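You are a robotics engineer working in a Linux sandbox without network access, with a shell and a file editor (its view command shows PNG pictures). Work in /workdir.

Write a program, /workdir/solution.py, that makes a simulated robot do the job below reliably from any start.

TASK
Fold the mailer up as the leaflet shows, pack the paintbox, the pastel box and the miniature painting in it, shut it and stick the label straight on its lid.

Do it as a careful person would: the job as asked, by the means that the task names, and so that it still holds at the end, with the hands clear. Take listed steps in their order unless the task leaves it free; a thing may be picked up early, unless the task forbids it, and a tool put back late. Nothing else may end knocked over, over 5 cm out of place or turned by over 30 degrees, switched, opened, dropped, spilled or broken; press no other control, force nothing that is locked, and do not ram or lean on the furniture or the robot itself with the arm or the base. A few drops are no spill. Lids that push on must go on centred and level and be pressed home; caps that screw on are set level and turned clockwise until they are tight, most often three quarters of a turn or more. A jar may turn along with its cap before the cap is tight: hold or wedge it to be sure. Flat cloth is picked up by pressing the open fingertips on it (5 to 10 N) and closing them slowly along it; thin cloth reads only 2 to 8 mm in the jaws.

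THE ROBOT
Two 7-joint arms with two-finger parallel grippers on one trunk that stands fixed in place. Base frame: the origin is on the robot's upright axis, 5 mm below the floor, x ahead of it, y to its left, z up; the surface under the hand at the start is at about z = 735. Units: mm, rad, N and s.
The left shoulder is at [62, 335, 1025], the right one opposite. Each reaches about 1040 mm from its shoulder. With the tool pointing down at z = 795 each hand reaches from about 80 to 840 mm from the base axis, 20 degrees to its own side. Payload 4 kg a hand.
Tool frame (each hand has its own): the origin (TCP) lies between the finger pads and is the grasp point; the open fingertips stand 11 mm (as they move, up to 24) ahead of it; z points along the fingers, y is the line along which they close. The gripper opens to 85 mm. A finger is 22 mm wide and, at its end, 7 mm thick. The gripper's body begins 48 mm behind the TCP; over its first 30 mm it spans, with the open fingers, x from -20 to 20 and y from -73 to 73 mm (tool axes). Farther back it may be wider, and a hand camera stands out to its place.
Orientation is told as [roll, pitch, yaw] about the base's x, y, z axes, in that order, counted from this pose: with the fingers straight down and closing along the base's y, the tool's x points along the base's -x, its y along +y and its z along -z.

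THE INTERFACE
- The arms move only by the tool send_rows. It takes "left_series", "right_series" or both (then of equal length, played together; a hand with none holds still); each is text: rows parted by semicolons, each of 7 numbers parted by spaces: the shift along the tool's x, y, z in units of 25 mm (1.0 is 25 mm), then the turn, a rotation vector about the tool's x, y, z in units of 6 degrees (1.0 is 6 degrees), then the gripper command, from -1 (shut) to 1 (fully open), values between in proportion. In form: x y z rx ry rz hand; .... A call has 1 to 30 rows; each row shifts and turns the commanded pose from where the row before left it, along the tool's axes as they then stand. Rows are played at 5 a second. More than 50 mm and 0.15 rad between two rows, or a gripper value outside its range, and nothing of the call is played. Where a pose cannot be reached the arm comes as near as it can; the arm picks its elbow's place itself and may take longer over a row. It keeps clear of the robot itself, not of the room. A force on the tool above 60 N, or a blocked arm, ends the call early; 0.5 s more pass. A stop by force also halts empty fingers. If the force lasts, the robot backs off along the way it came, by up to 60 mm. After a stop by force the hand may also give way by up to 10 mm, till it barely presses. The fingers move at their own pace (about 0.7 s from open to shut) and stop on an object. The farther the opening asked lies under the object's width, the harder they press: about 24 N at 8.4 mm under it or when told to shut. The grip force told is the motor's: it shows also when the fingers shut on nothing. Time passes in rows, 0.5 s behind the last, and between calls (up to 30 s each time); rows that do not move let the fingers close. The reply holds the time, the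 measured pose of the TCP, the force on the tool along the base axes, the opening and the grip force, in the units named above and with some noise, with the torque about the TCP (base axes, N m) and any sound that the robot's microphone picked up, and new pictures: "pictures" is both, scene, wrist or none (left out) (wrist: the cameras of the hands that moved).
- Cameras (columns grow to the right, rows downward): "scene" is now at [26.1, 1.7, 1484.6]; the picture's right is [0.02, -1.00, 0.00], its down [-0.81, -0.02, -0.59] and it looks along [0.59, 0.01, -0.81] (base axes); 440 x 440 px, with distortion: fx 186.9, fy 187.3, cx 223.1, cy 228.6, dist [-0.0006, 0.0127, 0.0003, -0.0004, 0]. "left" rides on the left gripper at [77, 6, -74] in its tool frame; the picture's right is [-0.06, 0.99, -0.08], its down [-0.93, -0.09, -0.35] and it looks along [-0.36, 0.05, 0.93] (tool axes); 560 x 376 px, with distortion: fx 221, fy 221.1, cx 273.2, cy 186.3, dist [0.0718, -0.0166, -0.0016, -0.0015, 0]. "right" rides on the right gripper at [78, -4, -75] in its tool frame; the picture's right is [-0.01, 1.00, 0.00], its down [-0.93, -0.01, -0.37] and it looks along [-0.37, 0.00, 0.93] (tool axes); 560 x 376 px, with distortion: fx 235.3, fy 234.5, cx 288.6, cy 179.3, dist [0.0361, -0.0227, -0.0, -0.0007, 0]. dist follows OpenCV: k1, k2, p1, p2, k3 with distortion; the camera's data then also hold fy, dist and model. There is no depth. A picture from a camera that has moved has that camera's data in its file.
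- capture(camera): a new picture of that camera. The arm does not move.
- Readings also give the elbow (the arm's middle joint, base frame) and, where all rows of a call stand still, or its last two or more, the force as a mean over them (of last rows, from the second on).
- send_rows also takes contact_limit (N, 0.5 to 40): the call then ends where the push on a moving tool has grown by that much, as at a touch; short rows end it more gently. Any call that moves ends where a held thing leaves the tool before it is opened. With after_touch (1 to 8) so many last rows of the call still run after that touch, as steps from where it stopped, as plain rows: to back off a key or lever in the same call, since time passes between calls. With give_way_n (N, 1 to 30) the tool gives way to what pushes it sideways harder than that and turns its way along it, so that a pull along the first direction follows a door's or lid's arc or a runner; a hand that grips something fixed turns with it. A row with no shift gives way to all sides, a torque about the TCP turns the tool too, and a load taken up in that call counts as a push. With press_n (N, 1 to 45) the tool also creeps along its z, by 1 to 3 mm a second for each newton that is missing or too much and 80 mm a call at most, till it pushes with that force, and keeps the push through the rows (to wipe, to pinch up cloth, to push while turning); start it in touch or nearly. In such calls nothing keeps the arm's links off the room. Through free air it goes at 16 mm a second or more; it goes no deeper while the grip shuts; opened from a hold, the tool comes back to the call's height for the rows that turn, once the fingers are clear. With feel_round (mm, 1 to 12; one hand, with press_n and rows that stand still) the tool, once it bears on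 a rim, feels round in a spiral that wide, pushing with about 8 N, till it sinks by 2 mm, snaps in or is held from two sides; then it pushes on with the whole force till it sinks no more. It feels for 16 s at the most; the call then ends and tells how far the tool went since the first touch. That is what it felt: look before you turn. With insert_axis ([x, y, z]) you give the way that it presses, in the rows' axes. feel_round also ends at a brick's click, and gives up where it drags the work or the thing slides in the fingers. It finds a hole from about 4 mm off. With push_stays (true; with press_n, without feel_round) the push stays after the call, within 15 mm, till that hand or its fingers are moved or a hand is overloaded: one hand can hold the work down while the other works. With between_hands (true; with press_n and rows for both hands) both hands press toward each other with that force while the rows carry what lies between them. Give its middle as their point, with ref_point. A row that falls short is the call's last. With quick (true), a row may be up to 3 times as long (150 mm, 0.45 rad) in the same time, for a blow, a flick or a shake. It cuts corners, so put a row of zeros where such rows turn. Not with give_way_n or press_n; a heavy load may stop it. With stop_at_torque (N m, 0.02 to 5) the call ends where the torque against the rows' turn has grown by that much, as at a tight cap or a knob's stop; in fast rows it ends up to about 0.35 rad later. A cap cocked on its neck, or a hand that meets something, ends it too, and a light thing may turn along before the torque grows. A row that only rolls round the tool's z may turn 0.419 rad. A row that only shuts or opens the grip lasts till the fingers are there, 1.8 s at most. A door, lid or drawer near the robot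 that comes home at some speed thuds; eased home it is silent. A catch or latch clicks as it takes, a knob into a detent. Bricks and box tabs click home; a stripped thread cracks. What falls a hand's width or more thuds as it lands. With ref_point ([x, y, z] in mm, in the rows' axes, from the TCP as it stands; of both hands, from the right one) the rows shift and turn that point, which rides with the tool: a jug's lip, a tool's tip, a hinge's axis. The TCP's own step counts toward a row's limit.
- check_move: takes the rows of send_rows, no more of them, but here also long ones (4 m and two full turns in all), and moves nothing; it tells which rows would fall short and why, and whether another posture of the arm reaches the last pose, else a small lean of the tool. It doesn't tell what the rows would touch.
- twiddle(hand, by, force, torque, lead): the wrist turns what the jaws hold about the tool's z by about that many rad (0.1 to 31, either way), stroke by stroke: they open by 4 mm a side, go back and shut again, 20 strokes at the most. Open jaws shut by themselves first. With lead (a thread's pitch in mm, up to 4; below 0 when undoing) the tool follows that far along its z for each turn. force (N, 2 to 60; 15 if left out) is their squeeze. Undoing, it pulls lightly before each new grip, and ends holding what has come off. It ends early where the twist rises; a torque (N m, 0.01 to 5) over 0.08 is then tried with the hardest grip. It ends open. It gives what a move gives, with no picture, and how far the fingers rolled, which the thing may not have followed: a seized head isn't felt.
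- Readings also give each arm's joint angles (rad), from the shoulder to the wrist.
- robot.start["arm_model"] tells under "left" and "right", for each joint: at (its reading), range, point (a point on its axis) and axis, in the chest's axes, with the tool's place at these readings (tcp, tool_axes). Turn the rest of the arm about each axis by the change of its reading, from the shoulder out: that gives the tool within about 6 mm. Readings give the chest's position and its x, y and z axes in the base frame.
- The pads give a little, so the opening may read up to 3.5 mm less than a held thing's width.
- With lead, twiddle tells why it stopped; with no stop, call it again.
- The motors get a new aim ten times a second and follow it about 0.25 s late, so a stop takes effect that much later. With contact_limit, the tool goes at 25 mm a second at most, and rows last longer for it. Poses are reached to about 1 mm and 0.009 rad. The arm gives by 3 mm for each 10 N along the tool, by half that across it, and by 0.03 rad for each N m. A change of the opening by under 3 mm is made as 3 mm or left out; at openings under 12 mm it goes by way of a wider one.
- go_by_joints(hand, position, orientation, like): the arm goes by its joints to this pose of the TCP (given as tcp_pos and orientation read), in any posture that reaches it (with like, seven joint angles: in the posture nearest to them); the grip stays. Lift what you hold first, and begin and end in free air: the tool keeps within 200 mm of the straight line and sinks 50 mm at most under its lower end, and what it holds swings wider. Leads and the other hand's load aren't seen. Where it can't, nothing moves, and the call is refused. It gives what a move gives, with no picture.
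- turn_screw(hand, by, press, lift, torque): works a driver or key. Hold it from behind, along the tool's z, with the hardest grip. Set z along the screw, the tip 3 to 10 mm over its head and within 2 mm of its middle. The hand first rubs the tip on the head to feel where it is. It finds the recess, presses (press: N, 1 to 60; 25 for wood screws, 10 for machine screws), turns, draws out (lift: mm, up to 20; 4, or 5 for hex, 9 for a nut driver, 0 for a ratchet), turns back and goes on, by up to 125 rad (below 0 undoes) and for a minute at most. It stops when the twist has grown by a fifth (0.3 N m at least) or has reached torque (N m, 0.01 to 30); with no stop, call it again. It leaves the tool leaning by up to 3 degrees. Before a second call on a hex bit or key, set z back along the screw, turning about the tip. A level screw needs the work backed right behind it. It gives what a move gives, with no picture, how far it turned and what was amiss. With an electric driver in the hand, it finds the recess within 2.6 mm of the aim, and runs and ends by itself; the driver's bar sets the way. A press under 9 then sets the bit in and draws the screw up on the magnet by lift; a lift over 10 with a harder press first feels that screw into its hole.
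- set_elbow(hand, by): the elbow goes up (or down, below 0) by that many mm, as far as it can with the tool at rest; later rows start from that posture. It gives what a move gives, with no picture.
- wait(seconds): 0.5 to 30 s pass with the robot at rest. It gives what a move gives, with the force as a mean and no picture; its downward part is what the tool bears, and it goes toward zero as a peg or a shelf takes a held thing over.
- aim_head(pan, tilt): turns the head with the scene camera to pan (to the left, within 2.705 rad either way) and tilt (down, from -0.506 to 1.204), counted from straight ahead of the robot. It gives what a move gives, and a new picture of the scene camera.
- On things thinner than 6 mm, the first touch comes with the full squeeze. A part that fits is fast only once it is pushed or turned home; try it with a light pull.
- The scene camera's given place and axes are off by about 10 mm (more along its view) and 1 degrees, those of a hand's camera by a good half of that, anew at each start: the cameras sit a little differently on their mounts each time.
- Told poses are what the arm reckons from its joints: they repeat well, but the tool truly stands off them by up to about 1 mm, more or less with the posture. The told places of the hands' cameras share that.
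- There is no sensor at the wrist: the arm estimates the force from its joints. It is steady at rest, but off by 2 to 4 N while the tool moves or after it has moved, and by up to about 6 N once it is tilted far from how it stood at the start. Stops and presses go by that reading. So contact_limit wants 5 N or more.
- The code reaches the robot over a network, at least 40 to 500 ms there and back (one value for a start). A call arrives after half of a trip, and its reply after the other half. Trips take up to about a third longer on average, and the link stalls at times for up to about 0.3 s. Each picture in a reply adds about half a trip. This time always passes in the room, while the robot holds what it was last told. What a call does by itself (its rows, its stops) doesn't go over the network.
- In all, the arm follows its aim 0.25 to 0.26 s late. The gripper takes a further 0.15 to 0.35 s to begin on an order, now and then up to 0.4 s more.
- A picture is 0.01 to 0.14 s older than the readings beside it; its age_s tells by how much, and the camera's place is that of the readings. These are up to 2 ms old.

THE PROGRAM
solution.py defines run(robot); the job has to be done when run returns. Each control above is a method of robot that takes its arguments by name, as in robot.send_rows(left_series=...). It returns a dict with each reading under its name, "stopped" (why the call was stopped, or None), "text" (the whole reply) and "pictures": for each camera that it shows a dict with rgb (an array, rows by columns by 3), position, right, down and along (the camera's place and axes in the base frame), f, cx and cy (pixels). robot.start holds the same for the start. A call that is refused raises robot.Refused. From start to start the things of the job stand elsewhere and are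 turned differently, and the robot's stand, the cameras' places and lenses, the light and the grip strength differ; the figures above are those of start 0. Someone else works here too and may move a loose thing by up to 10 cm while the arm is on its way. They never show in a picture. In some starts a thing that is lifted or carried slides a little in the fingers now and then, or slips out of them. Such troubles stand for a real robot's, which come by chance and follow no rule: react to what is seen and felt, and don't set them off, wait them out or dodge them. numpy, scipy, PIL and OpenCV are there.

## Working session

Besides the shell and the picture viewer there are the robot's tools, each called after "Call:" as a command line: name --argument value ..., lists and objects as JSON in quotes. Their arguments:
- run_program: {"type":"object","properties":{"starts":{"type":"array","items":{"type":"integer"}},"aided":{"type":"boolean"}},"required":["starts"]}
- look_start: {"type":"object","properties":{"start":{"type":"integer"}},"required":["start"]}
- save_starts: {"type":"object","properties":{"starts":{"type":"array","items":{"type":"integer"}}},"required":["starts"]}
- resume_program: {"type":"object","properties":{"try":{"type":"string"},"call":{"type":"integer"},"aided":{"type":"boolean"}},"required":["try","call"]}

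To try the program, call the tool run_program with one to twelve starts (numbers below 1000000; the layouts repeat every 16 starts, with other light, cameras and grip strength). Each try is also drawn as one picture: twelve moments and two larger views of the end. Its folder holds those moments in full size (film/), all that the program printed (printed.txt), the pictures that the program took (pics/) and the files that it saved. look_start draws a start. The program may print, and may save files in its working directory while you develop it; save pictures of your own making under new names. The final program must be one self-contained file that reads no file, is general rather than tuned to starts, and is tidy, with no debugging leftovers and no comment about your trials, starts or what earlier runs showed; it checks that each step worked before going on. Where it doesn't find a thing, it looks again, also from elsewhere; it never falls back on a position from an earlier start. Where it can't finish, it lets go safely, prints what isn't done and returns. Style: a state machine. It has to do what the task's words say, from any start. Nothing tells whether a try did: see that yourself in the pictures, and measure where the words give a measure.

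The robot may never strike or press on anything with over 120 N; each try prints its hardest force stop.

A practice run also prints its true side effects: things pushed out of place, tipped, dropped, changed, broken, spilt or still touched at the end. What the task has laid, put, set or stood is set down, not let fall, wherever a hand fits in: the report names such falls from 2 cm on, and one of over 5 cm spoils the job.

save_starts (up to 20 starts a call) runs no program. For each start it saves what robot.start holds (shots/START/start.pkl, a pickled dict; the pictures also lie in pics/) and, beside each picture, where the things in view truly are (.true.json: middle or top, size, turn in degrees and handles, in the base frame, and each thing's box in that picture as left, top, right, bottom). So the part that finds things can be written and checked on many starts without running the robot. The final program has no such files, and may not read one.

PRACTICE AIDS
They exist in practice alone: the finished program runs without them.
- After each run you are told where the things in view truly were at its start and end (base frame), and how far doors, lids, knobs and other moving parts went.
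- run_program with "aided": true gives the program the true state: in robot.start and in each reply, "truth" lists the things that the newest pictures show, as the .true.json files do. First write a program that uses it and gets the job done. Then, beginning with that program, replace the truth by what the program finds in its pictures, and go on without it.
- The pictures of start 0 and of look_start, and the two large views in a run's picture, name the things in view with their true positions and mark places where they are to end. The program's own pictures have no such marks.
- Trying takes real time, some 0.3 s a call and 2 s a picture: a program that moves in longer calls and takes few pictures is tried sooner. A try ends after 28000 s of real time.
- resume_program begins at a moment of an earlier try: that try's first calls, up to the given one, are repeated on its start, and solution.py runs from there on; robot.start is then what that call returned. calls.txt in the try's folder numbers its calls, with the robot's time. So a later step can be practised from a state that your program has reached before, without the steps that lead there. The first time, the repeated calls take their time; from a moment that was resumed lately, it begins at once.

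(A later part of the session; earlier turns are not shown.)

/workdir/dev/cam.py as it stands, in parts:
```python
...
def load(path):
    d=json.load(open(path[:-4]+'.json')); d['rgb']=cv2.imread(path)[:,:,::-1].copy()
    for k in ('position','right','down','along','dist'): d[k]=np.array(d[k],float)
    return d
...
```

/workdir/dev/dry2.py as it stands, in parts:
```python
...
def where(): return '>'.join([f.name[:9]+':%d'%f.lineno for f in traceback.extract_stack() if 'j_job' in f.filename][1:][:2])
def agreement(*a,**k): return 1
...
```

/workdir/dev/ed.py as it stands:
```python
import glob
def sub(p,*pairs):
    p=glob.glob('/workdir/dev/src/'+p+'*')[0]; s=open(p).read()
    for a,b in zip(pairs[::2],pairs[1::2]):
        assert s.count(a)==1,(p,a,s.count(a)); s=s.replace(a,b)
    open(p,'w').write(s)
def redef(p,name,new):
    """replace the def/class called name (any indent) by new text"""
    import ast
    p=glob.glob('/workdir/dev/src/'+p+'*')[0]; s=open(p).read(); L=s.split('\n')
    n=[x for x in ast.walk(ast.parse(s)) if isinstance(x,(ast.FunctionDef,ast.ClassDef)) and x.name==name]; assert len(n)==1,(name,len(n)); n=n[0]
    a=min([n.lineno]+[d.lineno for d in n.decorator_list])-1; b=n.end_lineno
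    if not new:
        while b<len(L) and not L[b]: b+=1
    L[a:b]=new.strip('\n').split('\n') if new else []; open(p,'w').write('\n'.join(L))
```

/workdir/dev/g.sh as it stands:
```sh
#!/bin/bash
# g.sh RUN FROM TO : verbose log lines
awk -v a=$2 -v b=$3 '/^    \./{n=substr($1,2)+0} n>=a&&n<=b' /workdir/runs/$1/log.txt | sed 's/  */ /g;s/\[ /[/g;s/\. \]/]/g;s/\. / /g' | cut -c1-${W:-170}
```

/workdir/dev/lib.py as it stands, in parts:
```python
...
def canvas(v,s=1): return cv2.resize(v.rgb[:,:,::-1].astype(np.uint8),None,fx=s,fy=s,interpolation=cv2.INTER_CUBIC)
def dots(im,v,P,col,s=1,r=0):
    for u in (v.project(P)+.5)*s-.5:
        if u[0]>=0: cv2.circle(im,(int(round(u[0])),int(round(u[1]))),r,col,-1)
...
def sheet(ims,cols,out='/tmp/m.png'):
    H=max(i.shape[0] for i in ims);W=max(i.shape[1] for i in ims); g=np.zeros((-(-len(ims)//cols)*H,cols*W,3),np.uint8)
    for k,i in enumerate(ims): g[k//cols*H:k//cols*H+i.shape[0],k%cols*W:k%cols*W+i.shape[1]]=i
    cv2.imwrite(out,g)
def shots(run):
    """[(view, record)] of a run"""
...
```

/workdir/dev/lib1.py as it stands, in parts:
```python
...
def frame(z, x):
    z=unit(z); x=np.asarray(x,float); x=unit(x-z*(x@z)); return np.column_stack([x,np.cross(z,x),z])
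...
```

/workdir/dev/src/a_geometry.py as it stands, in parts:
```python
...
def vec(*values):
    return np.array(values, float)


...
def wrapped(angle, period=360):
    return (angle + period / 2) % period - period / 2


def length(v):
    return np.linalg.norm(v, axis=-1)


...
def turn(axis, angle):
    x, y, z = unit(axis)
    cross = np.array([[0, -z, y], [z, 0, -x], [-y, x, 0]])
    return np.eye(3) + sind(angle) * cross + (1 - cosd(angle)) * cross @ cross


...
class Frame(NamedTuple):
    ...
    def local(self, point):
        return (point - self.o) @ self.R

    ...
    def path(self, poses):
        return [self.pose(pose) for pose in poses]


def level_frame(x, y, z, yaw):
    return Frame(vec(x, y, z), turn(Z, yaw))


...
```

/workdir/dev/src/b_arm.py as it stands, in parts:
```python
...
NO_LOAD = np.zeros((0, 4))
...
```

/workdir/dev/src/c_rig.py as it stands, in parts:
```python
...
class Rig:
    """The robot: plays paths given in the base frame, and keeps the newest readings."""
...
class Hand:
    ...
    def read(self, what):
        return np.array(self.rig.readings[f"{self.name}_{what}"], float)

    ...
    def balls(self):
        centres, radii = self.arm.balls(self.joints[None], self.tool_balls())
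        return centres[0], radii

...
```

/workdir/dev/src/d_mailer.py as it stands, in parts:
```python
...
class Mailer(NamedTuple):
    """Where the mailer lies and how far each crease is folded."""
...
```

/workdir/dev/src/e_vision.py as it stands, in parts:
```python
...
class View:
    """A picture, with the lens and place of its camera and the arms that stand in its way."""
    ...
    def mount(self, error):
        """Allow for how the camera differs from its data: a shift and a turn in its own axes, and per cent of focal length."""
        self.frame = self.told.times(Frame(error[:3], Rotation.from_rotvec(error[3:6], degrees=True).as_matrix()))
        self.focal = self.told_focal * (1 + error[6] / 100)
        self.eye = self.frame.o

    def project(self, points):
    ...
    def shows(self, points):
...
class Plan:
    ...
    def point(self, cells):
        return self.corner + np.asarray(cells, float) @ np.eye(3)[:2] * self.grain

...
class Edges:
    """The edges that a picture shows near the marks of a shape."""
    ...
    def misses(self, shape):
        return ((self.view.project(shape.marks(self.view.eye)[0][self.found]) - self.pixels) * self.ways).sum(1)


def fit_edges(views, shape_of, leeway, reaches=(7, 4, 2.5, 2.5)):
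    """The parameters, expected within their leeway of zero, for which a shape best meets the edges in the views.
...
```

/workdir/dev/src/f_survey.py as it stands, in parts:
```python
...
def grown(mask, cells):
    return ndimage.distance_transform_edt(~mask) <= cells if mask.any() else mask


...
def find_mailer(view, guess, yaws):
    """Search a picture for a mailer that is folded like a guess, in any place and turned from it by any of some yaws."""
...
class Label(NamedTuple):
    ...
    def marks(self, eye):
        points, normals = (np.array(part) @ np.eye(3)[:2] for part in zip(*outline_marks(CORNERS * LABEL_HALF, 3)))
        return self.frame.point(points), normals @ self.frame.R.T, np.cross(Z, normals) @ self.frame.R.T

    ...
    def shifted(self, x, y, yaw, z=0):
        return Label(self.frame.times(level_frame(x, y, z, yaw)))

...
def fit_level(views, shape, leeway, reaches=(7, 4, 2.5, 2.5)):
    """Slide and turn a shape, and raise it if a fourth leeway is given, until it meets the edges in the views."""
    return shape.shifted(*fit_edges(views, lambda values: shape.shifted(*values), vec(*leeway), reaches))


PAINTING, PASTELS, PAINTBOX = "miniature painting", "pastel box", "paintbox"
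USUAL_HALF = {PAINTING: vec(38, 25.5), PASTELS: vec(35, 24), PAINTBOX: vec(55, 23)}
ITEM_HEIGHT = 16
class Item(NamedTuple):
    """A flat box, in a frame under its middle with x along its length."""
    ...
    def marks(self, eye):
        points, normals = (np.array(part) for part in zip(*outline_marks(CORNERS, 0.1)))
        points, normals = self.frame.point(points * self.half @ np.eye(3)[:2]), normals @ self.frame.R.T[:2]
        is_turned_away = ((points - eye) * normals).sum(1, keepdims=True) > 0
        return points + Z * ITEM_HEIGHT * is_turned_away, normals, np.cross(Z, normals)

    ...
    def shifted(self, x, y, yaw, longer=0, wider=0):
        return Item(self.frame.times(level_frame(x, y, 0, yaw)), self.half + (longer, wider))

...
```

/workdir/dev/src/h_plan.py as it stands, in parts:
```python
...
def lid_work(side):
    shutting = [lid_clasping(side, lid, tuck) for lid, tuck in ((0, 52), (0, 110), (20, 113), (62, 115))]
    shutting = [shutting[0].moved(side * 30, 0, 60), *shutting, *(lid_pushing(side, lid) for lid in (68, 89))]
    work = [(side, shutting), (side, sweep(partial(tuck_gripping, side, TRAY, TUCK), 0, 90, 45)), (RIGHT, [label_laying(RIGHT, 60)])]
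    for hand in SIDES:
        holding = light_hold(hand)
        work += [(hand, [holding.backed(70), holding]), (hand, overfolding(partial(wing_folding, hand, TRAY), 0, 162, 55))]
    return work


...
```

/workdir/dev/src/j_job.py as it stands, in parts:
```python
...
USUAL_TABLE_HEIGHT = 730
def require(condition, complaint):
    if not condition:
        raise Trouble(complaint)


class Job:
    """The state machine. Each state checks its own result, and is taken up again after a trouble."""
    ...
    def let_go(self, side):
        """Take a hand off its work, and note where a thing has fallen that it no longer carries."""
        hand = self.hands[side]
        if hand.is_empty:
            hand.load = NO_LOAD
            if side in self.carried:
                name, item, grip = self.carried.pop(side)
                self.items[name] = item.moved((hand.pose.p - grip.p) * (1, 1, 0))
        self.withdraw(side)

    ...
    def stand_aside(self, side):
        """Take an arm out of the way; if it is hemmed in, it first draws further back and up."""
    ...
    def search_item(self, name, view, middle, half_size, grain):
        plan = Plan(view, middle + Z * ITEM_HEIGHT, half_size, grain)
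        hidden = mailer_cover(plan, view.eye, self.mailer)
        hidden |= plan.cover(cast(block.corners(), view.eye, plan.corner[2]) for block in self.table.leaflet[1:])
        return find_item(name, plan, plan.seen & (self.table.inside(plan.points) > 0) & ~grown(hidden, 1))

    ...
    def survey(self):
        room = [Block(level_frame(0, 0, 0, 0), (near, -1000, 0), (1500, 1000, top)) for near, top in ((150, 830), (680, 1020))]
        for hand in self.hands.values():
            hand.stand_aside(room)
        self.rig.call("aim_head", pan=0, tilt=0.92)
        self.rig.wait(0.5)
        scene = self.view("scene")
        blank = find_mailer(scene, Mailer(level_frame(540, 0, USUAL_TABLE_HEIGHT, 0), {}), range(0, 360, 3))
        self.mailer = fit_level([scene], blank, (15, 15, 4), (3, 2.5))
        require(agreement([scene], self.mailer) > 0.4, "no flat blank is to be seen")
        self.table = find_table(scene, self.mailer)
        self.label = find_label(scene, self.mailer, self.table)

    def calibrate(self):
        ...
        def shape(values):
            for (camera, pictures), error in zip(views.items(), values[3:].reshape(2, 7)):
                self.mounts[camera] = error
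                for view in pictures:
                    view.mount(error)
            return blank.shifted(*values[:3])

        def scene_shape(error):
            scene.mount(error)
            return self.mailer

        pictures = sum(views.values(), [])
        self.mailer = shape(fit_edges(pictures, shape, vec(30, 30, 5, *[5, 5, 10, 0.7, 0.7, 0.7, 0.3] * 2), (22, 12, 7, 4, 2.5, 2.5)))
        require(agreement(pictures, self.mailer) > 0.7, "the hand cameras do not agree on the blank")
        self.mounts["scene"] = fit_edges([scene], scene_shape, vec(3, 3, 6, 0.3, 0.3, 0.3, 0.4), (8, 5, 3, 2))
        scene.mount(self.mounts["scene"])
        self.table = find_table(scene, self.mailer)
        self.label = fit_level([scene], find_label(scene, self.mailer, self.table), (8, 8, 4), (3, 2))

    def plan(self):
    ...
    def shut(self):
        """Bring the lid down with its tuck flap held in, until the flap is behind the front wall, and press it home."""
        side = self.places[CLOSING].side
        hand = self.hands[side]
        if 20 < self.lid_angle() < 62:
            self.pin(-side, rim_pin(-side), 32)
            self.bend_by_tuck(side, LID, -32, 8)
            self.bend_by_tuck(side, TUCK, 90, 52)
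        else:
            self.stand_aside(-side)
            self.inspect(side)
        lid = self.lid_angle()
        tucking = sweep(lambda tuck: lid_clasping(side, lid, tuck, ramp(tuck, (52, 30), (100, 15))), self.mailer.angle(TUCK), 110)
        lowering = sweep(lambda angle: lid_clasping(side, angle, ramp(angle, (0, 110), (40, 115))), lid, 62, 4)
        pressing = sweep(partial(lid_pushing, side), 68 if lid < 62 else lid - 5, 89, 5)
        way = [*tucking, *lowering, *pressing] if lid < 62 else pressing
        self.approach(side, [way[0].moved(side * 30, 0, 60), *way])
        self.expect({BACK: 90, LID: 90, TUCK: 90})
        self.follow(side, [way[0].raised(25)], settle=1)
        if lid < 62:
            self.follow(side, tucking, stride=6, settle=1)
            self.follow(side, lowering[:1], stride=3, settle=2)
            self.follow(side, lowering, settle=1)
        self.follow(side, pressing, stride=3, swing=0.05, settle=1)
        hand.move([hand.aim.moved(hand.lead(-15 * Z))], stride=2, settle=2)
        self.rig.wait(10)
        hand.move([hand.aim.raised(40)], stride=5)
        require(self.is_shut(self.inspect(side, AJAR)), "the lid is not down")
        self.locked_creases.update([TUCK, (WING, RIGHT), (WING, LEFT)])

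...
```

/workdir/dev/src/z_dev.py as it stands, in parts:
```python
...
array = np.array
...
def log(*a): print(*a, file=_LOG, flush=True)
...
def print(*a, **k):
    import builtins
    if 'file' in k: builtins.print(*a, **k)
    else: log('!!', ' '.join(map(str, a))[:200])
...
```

```bash
cd /workdir && sed -i 's/ramp(angle, (0, 110), (40, 115))/ramp(angle, (0, 110), (35, 118))/' dev/src/j_job.py && sed -i 's/(20, 113), (62, 115))/(20, 115), (62, 118))/' dev/src/h_plan.py
cat > /tmp/a.py <<'E'
exec(open('/workdir/dev/lib.py').read())
ims=[]
for run in ('067_start104','067_start114'):
    v,r=shots(run)[0]; T=r['truth']['mailer']
    blank = find_mailer(v, Mailer(level_frame(540, 0, USUAL_TABLE_HEIGHT, 0), {}), range(0, 360, 3))
    m = fit_level([v], blank, (15, 15, 4), (3, 2.5))
    print(T['centre'],T['yaw'],blank.frame.o,blank.frame.yaw,m.frame.o,m.frame.yaw,agreement([v],m))
    im=canvas(v,2); e=Edges(v,m,2.5); P=m.marks(v.eye)[0]; dots(im,v,P[e.sought],(0,0,255),2,0); dots(im,v,P[e.found[abs(e.misses(m))<1.3]],(0,200,0),2,1)
    ims.append(im[200:640,100:780])
    U=v.project(m.frame.point([(0,0,3),(0,-180,0),(200,150,0)])).astype(int); print([v.rgb[b-2:b+3,a-2:a+3].mean((0,1)) for a,b in U])
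sheet(ims,2)
E
python3 /tmp/a.py
```

```text
[593.0, -53.0, 729.0] 77.0 [622. -42. 730.] 78.0 [619.6 -45.9 730. ] 77.63585230174405 0.3081232492997199
[array([254.3, 251.7, 254.2], dtype=float32), array([164.3, 128.8, 108.8], dtype=float32), array([166.4, 130.7, 110.7], dtype=float32)]
[590.0, 252.0, 733.0] -180.0 [610. 270. 730.] 180.0 [610.7 268.2 730. ] -179.9242766548497 0.3793103448275862
[array([210.8, 213.8, 207.1], dtype=float32), array([ 90.8, 101. ,  84. ], dtype=float32), array([183.4, 152. , 114.2], dtype=float32)]
```

View /tmp/m.png

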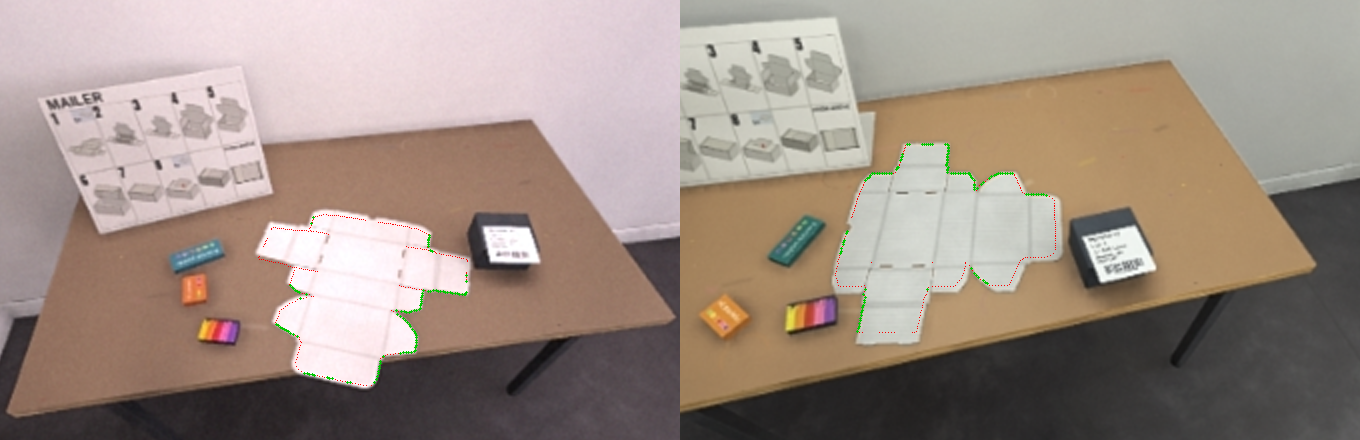

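```bash
cd /workdir && cat > /tmp/a.py <<'E'
exec(open('/workdir/dev/lib.py').read())
import os
def first_shots(run,k):
    d='/workdir/runs/'+run; files=sorted(glob.glob(d+'/pics/*.png'),key=lambda f:int(f.split('/')[-1].split('_')[0])); files=[f for f in files if '/000_' not in f]; out=[]
    for l,_ in zip(open(d+'/shots.txt'),range(k)):
        r=eval(l,{**globals(),'array':np.array,'inf':np.inf})
        if not out and files[1].endswith('scene.png') and files[2].endswith('scene.png'): files.pop(0)
        while r['camera'] not in files[0].split('/')[-1]: files.pop(0)
        f=files.pop(0); p=json.load(open(f[:-4]+'.json')); p['rgb']=cv2.imread(f)[:,:,::-1]
        class R: start=r['readings']
        rig=Rig(R); out.append((View(p,np.zeros(7),*(np.concatenate(q) for q in zip(*(h.balls() for h in rig.hands.values())))),r))
    return out
runs={}
for d in sorted(os.listdir('/workdir/runs')):
    if '055'<=d[:3]<='067' and os.path.exists(f'/workdir/runs/{d}/shots.txt') and open(f'/workdir/runs/{d}/log.txt').readline().startswith('== SURVEY'): runs[d[4:]]=d
if __name__=='__main__':
  R=[]
  for run in runs.values():
    v,r=first_shots(run,1)[0]; T=r['truth']['mailer']
    blank = find_mailer(v, Mailer(level_frame(540, 0, USUAL_TABLE_HEIGHT, 0), {}), range(0, 360, 3))
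    m = fit_level([v], blank, (15, 15, 4), (3, 2.5)); a=agreement([v],m)
    m2 = fit_level([v], blank, (30, 30, 4, 40), (7,4,2.5)); a2=agreement([v],m2)
    R.append((a,run,T['size'][0],(blank.frame.o-T['centre'])[:2],m2.frame.o-T['centre'],round(a2,2)))
  R.sort(key=lambda r:r[0]); print(len(R),{r[2] for r in R},min(r[-1] for r in R),max(length(r[3]) for r in R))
  for r in R[:10]: print(*r)
E
python3 /tmp/a.py; cp /tmp/a.py dev/firsts.py
```

```text
57 {196.0} 0.83 33.28663395418648
0.3081232492997199 067_start104 196.0 [29. 11.] [11.3  7.4 31.9] 0.83
0.3708206686930091 067_start107 196.0 [  8. -20.] [ -6.6 -12.7  14.9] 0.93
0.3730407523510972 067_start114 196.0 [20. 18.] [-11.2   4.8  30.3] 0.97
0.4192546583850932 066_start91 196.0 [ 2. -2.] [-11.8   6.8  14.2] 0.94
0.4921135646687697 066_start96 196.0 [23.  5.] [-6.2 -2.4 25.8] 0.97
0.4984126984126984 065_start86 196.0 [0. 5.] [ 17.1   6.7 -15.6] 0.97
0.5474683544303798 056_start34 196.0 [14. 30.] [-8.3 14.9 28.6] 0.97
0.6476190476190476 060_start70 196.0 [-18.  -1.] [-10.3  -4.1 -12.1] 0.97
0.660056657223796 060_start56 196.0 [ 5. -7.] [-4.7 -3.7 17.1] 0.87
0.7107692307692308 065_start74 196.0 [-13.   2.] [ -0.    1.3 -17.3] 0.94
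```

```bash
cd /workdir && cat > /tmp/e.py <<'E'
exec(open('/workdir/dev/ed.py').read())
sub('j','''        self.mailer = fit_level([scene], blank, (15, 15, 4), (3, 2.5))
        require(agreement([scene], self.mailer) > 0.4, "no flat blank is to be seen")
''','''        blank = fit_level([scene], blank, (30, 30, 4, 40), (9, 6, 4, 2.5))
        require(agreement([scene], blank) > 0.45, "no flat blank is to be seen")
        height_error = USUAL_TABLE_HEIGHT - blank.frame.o[2]
        self.mailer = blank.shifted(0, 0, 0, height_error)
        self.mounts["scene"][:3] += height_error * Z @ scene.told.R
        scene.mount(self.mounts["scene"])
''','''        def scene_shape(error):
            scene.mount(error)
''','''        def scene_shape(error):
            scene.mount(self.mounts["scene"] + error)
''','''self.mounts["scene"] = fit_edges(''','''self.mounts["scene"] += fit_edges(''',
'''            hand.load = NO_LOAD
        self.stand_aside(side)

    # ---- getting''','''            hand.load = NO_LOAD
        if self.label:
            self.stand_aside(side)

    # ---- getting''')
E
python3 /tmp/e.py; dev/g.sh 067_start105 56 145 | grep -v 'reach:\|look:\|stand_aside\|withdraw' | cut -c1-120| head -70
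```

```text
 .62 t166 s pick:1990 l[-238.7 230 102.5] F[-2 2 1] g77.3 s0.59
 .63 t168 s pick:1992 l[-239.7 229.9 34.1] F[-1 1 0] g77.3 s0.68
 .65 t170 s pick:1994 l[-239.6 230.6 14.9] F[0 -1 4] g78.0 s0.69
 .66 t173 s pick:1995 l[-238.4 232.7 14.5] F[1 2 8] g62.1 s0.70
 .67 t175 s pick:1995 l[-238.1 233.2 15.4] F[0 2 10] g56.4 s0.67
 # 68 ['stopped in row 2 (left hand): the held thing left the tool; the commanded pose is now the measured one']
 .68 t177 s pick:1995 l[-238.3 232.2 15.3] F[-1 -1 1] g54.7 s0.68
 .69 t179 s pick:1995 r[534.6 -239.3 305.3] F[1 1 1] g0.0 s0.71 l[-237.9 232.9 15] F[-1 0 7] g62.1 s0.69
 # 70 ['stopped in row 3 (left hand): the held thing left the tool; the commanded pose is now the measured one']
 .70 t181 s pick:1995 l[-237.5 233.6 15.2] F[-1 1 0] g51.3 s0.68
 .71 t182 s pick:1995 r[534.6 -239.4 305.3] F[1 1 1] g0.0 s0.71 l[-237.5 233.2 14.8] F[0 3 10] g52.0 s0.70
 .72 t185 s pick:1995 l[-238 232.3 15] F[-2 -1 10] g48.8 s0.69
 # 73 ['stopped in row 4 (left hand): the held thing left the tool; the commanded pose is now the measured one']
 .73 t187 s pick:1995 l[-238 233 15.5] F[0 0 -1] g45.3 s0.68
 .74 t190 s pick:1995 r[534.6 -239.4 305.4] F[1 0 2] g0.0 s0.71 l[-237.3 233.9 14.8] F[-1 -2 13] g43.2 s0.68
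 .75 t192 s pick:1999 l[-238.8 229.7 110.1] F[-1 1 -3] g44.9 s0.57
!! Trouble while moving the goods out of the blank's way: the miniature painting slipped out of the fingers
 I a0.98 #85 [439 -151.] -93.3 err[-0.5 -0.5 0.1] 0.3 tilt0 
== MAKE_ROOM #85 t214 cpu105
 .93 t238 s pick:1990 l[-247.2 234.6 102.6] F[0 1 3] g73.1 s0.58
 .94 t240 s pick:1992 l[-248.2 233 33] F[0 -1 1] g73.1 s0.66
 .96 t242 s pick:1994 l[-247.1 235.2 14.9] F[0 2 6] g73.6 s0.68
 .97 t245 s pick:1995 l[-246.9 235.9 15.2] F[-1 0 12] g54.7 s0.67
 .98 t247 s pick:1995 l[-246.9 235.9 15.2] F[-1 0 12] g54.7 s0.67
 .99 t249 s pick:1995 l[-247 236 15.5] F[-2 -1 12] g49.2 s0.67
 # 100 ['stopped in row 2 (left hand): the held thing left the tool; the commanded pose is now the measured one']
 .100 t251 s pick:1995 l[-246.9 236.5 15.5] F[-1 2 2] g48.1 s0.66
 .101 t253 s pick:1995 r[533.9 -239.4 306.1] F[1 -1 -1] g0.0 s0.71 l[-246.9 237.2 14.8] F[-1 3 9] g48.8 s0.69
 # 102 ['stopped in row 3 (left hand): the held thing left the tool; the commanded pose is now the measured one']
 .102 t255 s pick:1995 l[-246.4 237.8 15.7] F[-1 1 -2] g44.4 s0.66
 .103 t257 s pick:1995 r[533.9 -239.5 306.1] F[1 -1 -1] g0.0 s0.71 l[-246.4 238.5 14.7] F[1 1 10] g45.3 s0.68
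 .104 t260 s pick:1995 l[-246 238.4 14.2] F[1 0 10] g43.2 s0.68
 .105 t262 s pick:1995 l[-246.2 238.6 14.3] F[-1 1 11] g40.5 s0.67
 .106 t265 s pick:1995 l[-246.3 238.2 15.2] F[1 4 13] g32.4 s0.66
!! Trouble while moving the goods out of the blank's way: the fingers did not get hold of the miniature painting
 # 107 ['stopped in row 2 (left hand): the held thing left the tool; the commanded pose is now the measured one']
 I a0.99 #120 [438 -151.] -93.2 err[-0.7 -0.5 0.1] 0.2 tilt0 
== MAKE_ROOM #120 t293 cpu108
 .128 t318 s pick:1990 l[-245.5 246.7 102.6] F[0 0 1] g75.7 s0.50
 .129 t320 s pick:1992 l[-246.1 247.1 34.4] F[-2 1 -1] g75.7 s0.57
!! Trouble while moving the goods out of the blank's way: the miniature painting has moved
 I a0.98 #143 [438 -151.] -93.3 err[-0.5 -0.5 0.1] 0.3 tilt0 
== MAKE_ROOM #143 t348 cpu110
```

```bash
cd /workdir && cat > /tmp/a.py <<'E'
exec(open('/workdir/dev/lib.py').read())
ims=[]
for run,lo,hi in (('067_start105',56,66),('067_start111',642,665)):
    S=[(v,r) for v,r in shots(run) if lo<=r['n']<=hi]
    print([(r['n'],r['camera']) for v,r in S])
    k=[i for i,(v,r) in enumerate(S) if 'gripping' in r['job']['holds'].values() and PAINTING in r['truth'] and v.eye[2]<900][0]
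    it=S[k][1]['job']['items'][PAINTING]; T=S[k][1]['truth'][PAINTING]; print(it.frame.o,it.frame.yaw,it.half*2,T)
    for v,r in S[k-1:k+1]:
        im=canvas(v,2); P=it.marks(v.eye)[0]; dots(im,v,P,(0,255,0),2,1); c=(v.project(it.frame.o[None])[0]*2).astype(int)
        ims.append(im[max(c[1]-150,0):c[1]+150,max(c[0]-160,0):c[0]+160])
sheet(ims,4)
E
python3 /tmp/a.py
```

```text
[(56, 'scene'), (61, 'left'), (64, 'left')]
[682.   75.2 730.4] 74.7825082573138 [54.3 51.9] {'name': 'miniature painting', 'centre': [696.0, 71.0, 738.0], 'size': [81.0, 55.0, 15.0], 'yaw': 165.0, 'tilt': 0, 'foot_top_z': [731.0, 746.0]}
[(642, 'left'), (648, 'right'), (652, 'right'), (661, 'left'), (664, 'left')]
[652.8 429.8 725.4] 126.75200405728484 [54.5 56.1] {'name': 'miniature painting', 'centre': [643.0, 422.0, 735.0], 'size': [80.0, 54.0, 17.0], 'yaw': 37.0, 'tilt': 0, 'foot_top_z': [726.0, 744.0]}
```

View /tmp/m.png

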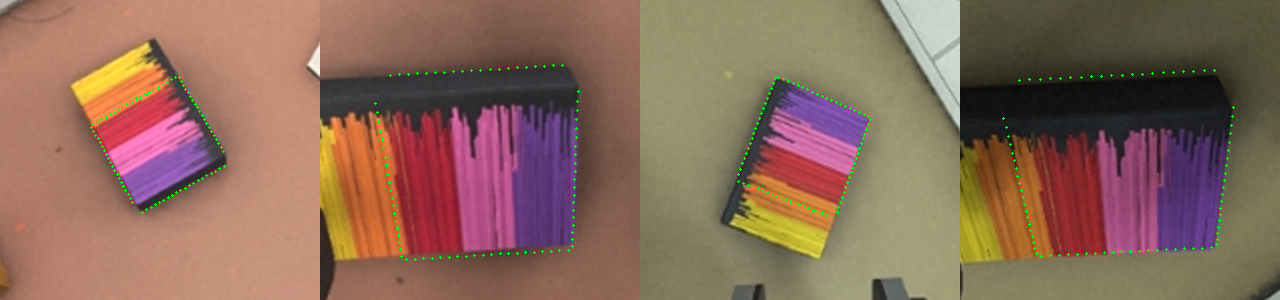

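```bash
cd /workdir && cat > dev/mkitems.py <<'E'
exec(open('/workdir/dev/lib.py').read())
import os
out=[]
for d in sorted(os.listdir('/workdir/runs')):
    if not(d[:3]>='060' and os.path.exists(f'/workdir/runs/{d}/shots.txt') and open(f'/workdir/runs/{d}/log.txt').readline().startswith('== SURVEY')): continue
    try: S=shots(d)
    except Exception as e: print(d,repr(e)[:60]); continue
    seen=set()
    for v,r in S:
        j=r['job']
        if not j.get('table') or not np.any(j['mounts']['left']) or not np.any(j['mounts']['scene']): continue
        z=j['table'].frame.o[2]
        for name in USUAL_HALF:
            T=r['truth'].get(name)
            if not T or T['tilt']>3 or T['centre'][2]>z+13 or T['centre'][2]<z or length(j['mailer'].frame.o-T['centre'])<70: continue
            key=(r['camera'],name,tuple(np.round(np.array(T['centre'])/5)),T['yaw'])
            if key in seen: continue
            if r['camera']=='scene' or (225<v.eye[2]-z<255 and length(v.frame.local(vec(*T['centre']))[:2])<110):
                seen.add(key); v.rgb=v.rgb.astype(np.uint8); v.smooth=None
                out.append((d,r['n'],r['camera'],name,v,j['mailer'],j['table'],T))
pickle.dump(out,open('/tmp/IT.pkl','wb')); print(len(out),sum(o[2]=='scene' for o in out))
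E
cat > dev/titems.py <<'E'
exec(open('/workdir/dev/lib.py').read())
D=pickle.load(open('/tmp/IT.pkl','rb')); E={'scene':[],'hand':[]}
for d,n,cam,name,v,mailer,table,T in D:
    if len(sys.argv)>1 and (cam=='scene')!=(sys.argv[1]=='scene'): continue
    v.rgb=v.rgb.astype(np.float32); v.smooth=cv2.GaussianBlur(v.rgb,(0,0),0.6)
    j=Job.__new__(Job); j.mailer,j.table=mailer,table; f=level_frame(*T['centre'][:2],table.frame.o[2],T['yaw'])
    if cam=='scene': item=j.search_item(name,v,table.frame.o,(460,720),4)
    else:
        item=j.search_item(name,v,f.o+(7,-9,0),(180,180),2.5)
        if item: item=fit_item(v,item) if 'fit_item' in globals() else item.shifted(*fit_edges([v],lambda values:item.shifted(*values),vec(8,8,5,4,3),(14,7,4)))
    v.rgb=v.rgb.astype(np.uint8); v.smooth=None
    if not item: print(d,n,cam,name,'NONE'); continue
    e=np.r_[f.local(item.frame.o)[:2],wrapped(item.frame.yaw-f.yaw,180),item.half*2-T['size'][:2]]
    E['scene' if cam=='scene' else 'hand'].append(e)
    if (length(e[:2])>25 if cam=='scene' else (abs(e)>(6,4,5,9,6)).any()): print(d,n,cam,name,e)
for k,e in E.items():
    if e: print(k,len(e),np.percentile(abs(np.array(e)),[50,95],axis=0).ravel())
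E
time python3 dev/mkitems.py; (python3 dev/titems.py scene > /tmp/o1 &  python3 dev/titems.py hand; wait; cat /tmp/o1)
```

```text
377 155
060_start60 77 left miniature painting [ 13.9 -10.9 -89.9  -6.3  -4.1]
060_start64 113 left paintbox [  5.4  -0.2  -0.1 -12.4   1.5]
060_start66 59 left miniature painting [ 17.3  -0.4  89.3 -25.4  -5.4]
060_start67 62 left paintbox [ -5.8   0.    0.1 -11.2   0. ]
060_start70 725 left pastel box [ 20.9   0.4  89.9 -21.    0. ]
065_start73 61 left miniature painting [ 13.   -0.5 -89.7 -26.9   1.3]
065_start73 105 left miniature painting [ 16.8   0.6  90.  -27.5  -3.8]
065_start77 80 left pastel box [  1.8   5.3   0.    0.4 -10.1]
065_start79 66 left miniature painting [ 18.6   0.9  88.8 -24.5  -5.2]
065_start79 782 left miniature painting [ 17.7   1.7  89.7 -25.1  -7.2]
065_start81 701 left paintbox [ 31.3 -29.2 -89.5  -0.2  -1.7]
065_start82 79 left miniature painting [ 17.4   5.4 -70.   -5.5  -4.2]
065_start83 62 left miniature painting [15.6  9.2 89.6 -6.4 -3.1]
065_start83 62 left paintbox [ -5.4   0.    0.2 -10.4   0.4]
065_start83 81 left miniature painting [ 12.8  -0.6  89.8 -26.2   2.4]
065_start83 643 left miniature painting [ 14.7   8.4 -89.3  -6.   -1.8]
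066_start88 666 left paintbox NONE
066_start98 687 left miniature painting [ 16.  -10.  -89.8  -6.   -2.8]
066_start99 62 left miniature painting [15.7  9.3 89.8 -5.9 -3.2]
066_start99 62 left paintbox [ -5.4   0.2   0.4 -10.4   0.4]
066_start99 635 left miniature painting [ 11.4   9.1 -89.8  -5.8   3. ]
067_start105 61 left miniature painting [ 17.1  -0.5  89.7 -26.7  -7.9]
067_start105 92 left miniature painting [ 15.1  -0.9  89.8 -26.7  -5.3]
067_start105 127 left miniature painting [ 15.4  -1.4  89.3 -26.6  -5.9]
067_start105 150 left miniature painting [ 15.8  -0.6  90.  -27.9  -6.3]
067_start105 224 left miniature painting [ 12.1  -0.9 -89.6 -26.9   1.7]
067_start111 661 left miniature painting [ 12.6   0.3  89.7 -25.5   2.1]
067_start111 683 left miniature painting [ 12.2  -0.2  89.7 -25.7   1.8]
067_start111 705 left miniature painting [ 12.6   0.6 -89.6 -25.4   2.3]
067_start111 730 left miniature painting [ 13.   10.5 -89.5  -6.3   1.9]
067_start111 774 left miniature painting [ 11.9  -0.  -90.  -25.6   2.3]
067_start113 86 left paintbox NONE
hand 220 [ 0.5  0.6  0.3  1.   0.8 15.6  2.6 89.7 25.4  3.5]
060_start66 54 scene miniature painting [ 25.4  -6.7 -80.   -3.   -2. ]
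060_start67 57 scene miniature painting [ 28.9   3.  -89.   -4.   -3. ]
060_start70 63 scene miniature painting [ 24.8  -3.  -90.    1.    0. ]
060_start71 839 scene miniature painting [ 23.3 -11.5 -84.    1.    1. ]
065_start73 54 scene miniature painting [ 30.8   0.4 -81.   -5.   -4. ]
065_start74 56 scene miniature painting [ 25.3   7.1 -82.   -4.   -3. ]
065_start76 56 scene miniature painting [ 30.   -5.1 -89.    0.    0. ]
065_start82 53 scene miniature painting [25.2 -7.3 82.  -3.  -2. ]
065_start83 57 scene miniature painting [ 27.5   5.9 -89.   -4.   -3. ]
065_start86 64 scene miniature painting [ 26.7  -6.2 -90.    1.    0. ]
066_start102 63 scene miniature painting [ 26.7  -6.7 -90.    1.    0. ]
066_start90 56 scene pastel box [-26.6  -2.1 -82.   -1.   -1. ]
066_start99 57 scene miniature painting [ 27.    2.6 -89.   -4.   -3. ]
067_start105 54 scene miniature painting [25.8 -0.9 87.  -5.  -4. ]
067_start105 54 scene pastel box [134.7  47.2  16.    4.    3. ]
067_start108 51 scene miniature painting [ 25.9  -3.4 -89.    0.    0. ]
scene 155 [ 9.8  4.9  5.   4.   2.  26.7 12.1 89.3  8.   3. ]
real	0m56.529s
user	0m51.591s
sys	0m3.065s
```

```bash
cd /workdir && cat > /tmp/e.py <<'E'
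exec(open('/workdir/dev/ed.py').read())
redef('f','find_item','''def best_rectangle(plan, half, figure, colour, allowed):
    """The rectangle that is most filled with a figure and a colour, and has least of the figure round it: score, yaw and cell."""
    offsets = np.stack(np.meshgrid(*[np.arange(-round(80 / plan.grain), round(80 / plan.grain) + 1) * plan.grain] * 2), -1)
    best = (-np.inf,)
    for yaw in range(0, 180, 6):
        beyond = (abs(offsets @ turn(Z, yaw)[:2, :2]) - half).max(-1)
        top, border = (part / part.sum() for part in (beyond < 0, abs(beyond - 7) < 7))
        scores = cv2.filter2D(figure, -1, top - border) + cv2.filter2D(colour, -1, top)
        _, score, _, cell = cv2.minMaxLoc(scores, allowed.astype(np.uint8))
        best = max(best, (score, yaw, cell))
    return best


def find_item(name, plan, ground):
    """Search the ground of a plan for an item by its size and colours, and place it by its outline; None if it is not there."""
    if not ground.any():
        return None
    logs = np.log(plan.rgb + 12.0, dtype=float)
    logs = np.where(ground[..., None], logs, np.median(logs[ground], 0))
    coarse = ndimage.median_filter(logs[::round(20 / plan.grain), ::round(20 / plan.grain)], (15, 15, 1))
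    red, green, blue = np.moveaxis(logs - cv2.resize(coarse, logs.shape[1::-1]), -1, 0) * ground
    odd = np.minimum(1, np.hypot(red - green, green - blue) / 0.35 + np.maximum(abs(green) - 0.2, 0) / 0.4)
    teal, purple = red - green < -0.3, (blue - green > 0.35) & (red - green > 0.05)
    orange = (red - green > 0.08) & (blue - green < 0.1)
    colour = {PAINTING: 2.5 * purple - teal - orange, PASTELS: 0.6 * orange - 3.0 * purple - 3.0 * teal, PAINTBOX: 1.0 * teal - orange}[name]
    score, _, cell = best_rectangle(plan, USUAL_HALF[name], odd, colour, ground)
    if score < 0.6:
        return None
    figure = np.tanh((np.hypot(red - green, green - blue) + 0.2 * abs(green)) / 0.2) ** 2
    _, yaw, cell = best_rectangle(plan, USUAL_HALF[name], figure, 0 * colour, length(plan.points - plan.point(cell)) < 38)
    return Item(level_frame(*plan.point(cell) - Z * ITEM_HEIGHT, yaw), USUAL_HALF[name])
''')
E
python3 /tmp/e.py; (python3 dev/titems.py scene > /tmp/o1 &  python3 dev/titems.py hand; wait; cat /tmp/o1)
```

```text
060_start64 113 left paintbox [  5.9  -0.3  -0.1 -13.4   1.5]
060_start67 62 left paintbox [ -6.2   0.    0.1 -12.1  -0. ]
060_start70 725 left pastel box [ 12.9   0.3 -88.2 -21.5  -1.5]
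065_start81 701 left paintbox [ 31.3 -29.2 -89.5  -0.2  -1.7]
065_start83 62 left paintbox [ -5.4   0.    0.2 -10.4   0.4]
066_start88 666 left paintbox NONE
066_start99 62 left paintbox [ -5.4   0.2   0.4 -10.4   0.4]
067_start113 86 left paintbox NONE
hand 220 [0.4 0.5 0.3 0.9 0.7 2.  1.8 0.7 2.3 2. ]
060_start59 731 scene pastel box [-24.7  -6.4 -83.    2.    1. ]
060_start64 773 scene paintbox [-20.7  14.4   2.   -8.   -3. ]
065_start73 54 scene miniature painting [27.  -0.7 87.  -5.  -4. ]
065_start74 56 scene pastel box [-26.3  -0.9 -58.   -1.   -1. ]
066_start90 56 scene pastel box [-26.6  -2.1 -82.   -1.   -1. ]
067_start105 54 scene miniature painting [25.8 -0.9 87.  -5.  -4. ]
067_start105 54 scene pastel box [135.8  43.4  16.    4.    3. ]
scene 155 [ 6.2  3.9  4.   4.   2.  21.7 13.1 89.   8.   3. ]
```

```bash
cd /workdir && cat > /tmp/a.py <<'E'
exec(open('/workdir/dev/lib.py').read())
D=pickle.load(open('/tmp/IT.pkl','rb')); ims=[]
want=[('060_start64',113,PAINTBOX),('060_start70',725,PASTELS),('065_start81',701,PAINTBOX),('066_start88',666,PAINTBOX),('067_start113',86,PAINTBOX),('067_start105',54,PASTELS)]
for d,n,cam,name,v,mailer,table,T in D:
    if (d,n,name) not in want: continue
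    v.rgb=v.rgb.astype(np.float32); v.smooth=cv2.GaussianBlur(v.rgb,(0,0),0.6)
    j=Job.__new__(Job); j.mailer,j.table=mailer,table; f=level_frame(*T['centre'][:2],table.frame.o[2],T['yaw'])
    if cam=='scene': item=j.search_item(name,v,table.frame.o,(460,720),4)
    else:
        item=j.search_item(name,v,f.o+(7,-9,0),(180,180),2.5)
        if item: item=item.shifted(*fit_edges([v],lambda values:item.shifted(*values),vec(8,8,5,4,3),(14,7,4)))
    s=2 if cam!='scene' else 3
    im=canvas(v,s)
    if item: dots(im,v,item.marks(v.eye)[0],(0,255,0),s,0)
    im=cv2.copyMakeBorder(im,160,160,160,160,0); c=(v.project(f.o[None])[0]*s).astype(int); ims.append(im[c[1]+20:c[1]+300,c[0]:c[0]+320])
sheet(ims,3)
E
python3 /tmp/a.py
```

```text
(no output)
```

View /tmp/m.png

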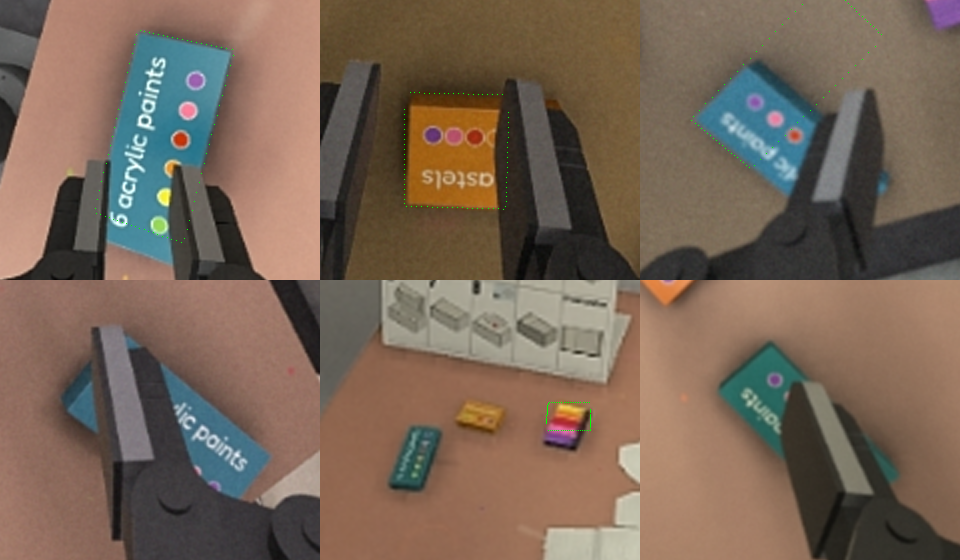

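```bash
cd /workdir && cat > /tmp/b.py <<'E'
exec(open('/workdir/dev/lib.py').read())
D=pickle.load(open('/tmp/IT.pkl','rb')); R={}
real=best_rectangle
class Done(Exception): pass
def best_rectangle(plan,half,figure,colour,allowed):
    near=length((plan.points-f.o)[...,:2])<42
    R.setdefault((cam=='scene',name),[]).append((real(plan,half,figure,colour,allowed&near)[0],real(plan,half,figure,colour,allowed&(length((plan.points-f.o)[...,:2])>75))[0],d[9:],n)); raise Done
for d,n,cam,name,v,mailer,table,T in D:
    if (cam=='scene')!=(sys.argv[1]=='scene'): continue
    v.rgb=v.rgb.astype(np.float32)
    j=Job.__new__(Job); j.mailer,j.table=mailer,table; f=level_frame(*T['centre'][:2],table.frame.o[2],T['yaw']); j.items={}
    if v.shows(Item(f,USUAL_HALF[name]).marks(v.eye)[0]).all():
      with suppress(Done):
        if cam=='scene': item=j.search_item(name,v,table.frame.o,(460,720),4)
        else: item=j.search_item(name,v,f.o+(7,-9,0),(180,180),2.5)
    v.rgb=None
for k,r in R.items():
    print(k,len(r),'low',[(round(a,2),d,n) for a,b,d,n in sorted(r)[:3]],'false',np.round(sorted(b for a,b,d,n in r)[-3:],2).tolist(),'margin',[(round(a-b,2),d,n) for a,b,d,n in sorted(r,key=lambda x:x[0]-x[1])[:3]])
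E
t(){ python3 /tmp/b.py scene > /tmp/o1 & python3 /tmp/b.py hand; wait; cat /tmp/o1; }; t
sed -i 's/    orange = (red - green > 0.08) \& (blue - green < 0.1)/    orange = ((red - green > 0.08) | (red - blue > 0.3)) \& (blue - green < 0.1)/; s/PASTELS: 0.6 \* orange - 3.0 \* purple - 3.0 \* teal/PASTELS: 0.6 * orange - 2.0 * grown(purple, 16 \/ plan.grain) - 3.0 * teal/' dev/src/f_survey.py; echo; t
```

```text
Traceback (most recent call last):
  File "/tmp/b.py", line 10, in <module>
    v.rgb=v.rgb.astype(np.float32)
          ^^^^^^^^^^^^
AttributeError: 'NoneType' object has no attribute 'astype'
Traceback (most recent call last):
  File "/tmp/b.py", line 10, in <module>
    v.rgb=v.rgb.astype(np.float32)
          ^^^^^^^^^^^^
AttributeError: 'NoneType' object has no attribute 'astype'
Traceback (most recent call last):
  File "/tmp/b.py", line 10, in <module>
    v.rgb=v.rgb.astype(np.float32)
          ^^^^^^^^^^^^
AttributeError: 'NoneType' object has no attribute 'astype'
Traceback (most recent call last):
  File "/tmp/b.py", line 10, in <module>
    v.rgb=v.rgb.astype(np.float32)
          ^^^^^^^^^^^^
AttributeError: 'NoneType' object has no attribute 'astype'
```

```bash
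cd /workdir && sed -i 's/    v.rgb=None/    v.rgb=v.rgb.astype(np.uint8)/' /tmp/b.py; t(){ python3 /tmp/b.py scene > /tmp/o1 & python3 /tmp/b.py hand; wait; cat /tmp/o1; }; t
```

```text
(False, 'miniature painting') 90 low [(0.8, '102', 68), (0.86, '102', 759), (1.08, '78', 627)] false [0.54, 0.6, 0.63] margin [(0.62, '102', 68), (0.63, '64', 51), (0.65, '81', 61)]
(False, 'pastel box') 59 low [(0.2, '77', 80), (0.31, '100', 648), (0.36, '98', 80)] false [0.73, 0.77, 0.97] margin [(-0.51, '96', 73), (-0.18, '77', 80), (-0.18, '112', 95)]
(False, 'paintbox') 53 low [(0.89, '111', 91), (1.05, '79', 154), (1.27, '81', 104)] false [0.59, 0.6, 0.64] margin [(0.57, '111', 91), (0.62, '79', 154), (0.84, '112', 735)]
(True, 'miniature painting') 51 low [(0.99, '78', 48), (1.09, '113', 57), (1.18, '59', 731)] false [0.49, 0.5, 0.64] margin [(0.58, '78', 48), (0.63, '113', 57), (0.71, '59', 731)]
(True, 'pastel box') 52 low [(0.87, '98', 53), (0.89, '118', 64), (1.1, '77', 55)] false [0.85, 0.93, 0.98] margin [(0.22, '82', 53), (0.29, '77', 55), (0.3, '73', 54)]
(True, 'paintbox') 52 low [(1.3, '79', 61), (1.31, '83', 57), (1.36, '96', 46)] false [1.15, 1.17, 1.23] margin [(0.25, '64', 46), (0.28, '64', 773), (0.3, '105', 54)]
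```

```bash
cd /workdir && cat > /tmp/e.py <<'E'
exec(open('/workdir/dev/ed.py').read())
sub('f','''    colour = {PAINTING: 2.5 * purple - teal - orange, PASTELS: 0.6 * orange - 2.0 * grown(purple, 16 / plan.grain) - 3.0 * teal, PAINTBOX: 1.0 * teal - orange}[name]
''','''    by_purple_stripe = grown(ndimage.distance_transform_edt(purple) > 7 / plan.grain, 26 / plan.grain)
    colour = {PAINTING: 2.5 * purple - teal - 0.8 * orange,
              PASTELS: 0.6 * orange - 2.0 * by_purple_stripe - purple - 3.0 * teal,
              PAINTBOX: 1.0 * teal - orange}[name]
''')
E
python3 /tmp/e.py;  t(){ python3 /tmp/b.py scene > /tmp/o1 & python3 /tmp/b.py hand; wait; cat /tmp/o1; }; t
cat > /tmp/c.py <<'E'
exec(open('/workdir/dev/lib.py').read())
D=pickle.load(open('/tmp/IT.pkl','rb')); R={}
for d,n,cam,name,v,mailer,table,T in D:
    if cam=='scene': continue
    v.rgb=v.rgb.astype(np.float32); v.smooth=cv2.GaussianBlur(v.rgb,(0,0),0.6)
    j=Job.__new__(Job); j.mailer,j.table=mailer,table; f=level_frame(*T['centre'][:2],table.frame.o[2],T['yaw'])
    item=j.search_item(name,v,f.o+(7,-9,0),(180,180),2.5)
    if item:
        item=fit_level([v],item,(8,8,5,4,3),(14,7,4)); e=np.r_[f.local(item.frame.o)[:2],wrapped(item.frame.yaw-f.yaw,180),item.half*2-T['size'][:2]]
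        a=agreement([v],item,tolerance=2)
        if (abs(e)>(6,4,5,9,6)).any(): print(d,n,name,e,round(a,2))
        else: R.setdefault(name,[]).append((a*100,*item.half/USUAL_HALF[name]*100))
    v.rgb=v.rgb.astype(np.uint8); v.smooth=None
for k,r in R.items(): print(k,np.percentile(r,[0,5,50,100],axis=0).T.ravel())
E
python3 /tmp/c.py
```

```text
(False, 'miniature painting') 90 low [(0.9, '102', 68), (0.96, '102', 759), (1.17, '78', 627)] false [0.54, 0.6, 0.63] margin [(0.72, '64', 51), (0.73, '102', 68), (0.74, '81', 61)]
(False, 'pastel box') 59 low [(0.62, '64', 72), (0.65, '77', 80), (0.79, '98', 80)] false [0.73, 0.94, 0.97] margin [(-0.07, '96', 73), (0.24, '102', 112), (0.25, '79', 132)]
(False, 'paintbox') 53 low [(0.89, '111', 91), (1.05, '79', 154), (1.27, '81', 104)] false [0.59, 0.6, 0.64] margin [(0.57, '111', 91), (0.62, '79', 154), (0.84, '112', 735)]
(True, 'miniature painting') 51 low [(1.02, '78', 48), (1.11, '113', 57), (1.19, '59', 731)] false [0.49, 0.5, 0.64] margin [(0.61, '78', 48), (0.65, '113', 57), (0.73, '59', 731)]
(True, 'pastel box') 52 low [(0.87, '98', 53), (1.06, '118', 64), (1.1, '77', 55)] false [0.74, 0.82, 0.84] margin [(0.36, '82', 53), (0.42, '73', 54), (0.42, '98', 53)]
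(True, 'paintbox') 52 low [(1.3, '79', 61), (1.31, '83', 57), (1.36, '96', 46)] false [1.15, 1.17, 1.23] margin [(0.25, '64', 46), (0.28, '64', 773), (0.3, '105', 54)]
060_start64 113 paintbox [  5.9  -0.3  -0.1 -13.4   1.5] 0.9
060_start67 62 paintbox [ -6.2   0.    0.1 -12.1  -0. ] 0.86
060_start70 725 pastel box [ 12.9   0.3 -88.2 -21.5  -1.5] 0.84
065_start81 701 paintbox [ 31.3 -29.2 -89.5  -0.2  -1.7] 0.35
065_start83 62 paintbox [ -5.4   0.    0.2 -10.4   0.4] 0.9
066_start96 73 pastel box [-46.7 191.4  74.5   4.5   0.8] 0.24
066_start99 62 paintbox [ -5.4   0.2   0.4 -10.4   0.4] 0.95
miniature painting [ 79.5  83.1  89.2  96.4  94.4  94.9  99.5 108.6  90.5  92.4  98.3 108.1]
pastel box [ 62.7  75.9  89.2  96.4  88.5  93.1  99.9 108.3  89.1  94.9 100.7 107.8]
paintbox [ 88.   90.3  94.   96.4  92.4  92.7 101.2 108.3  91.8  93.2 102.8 110.6]
```

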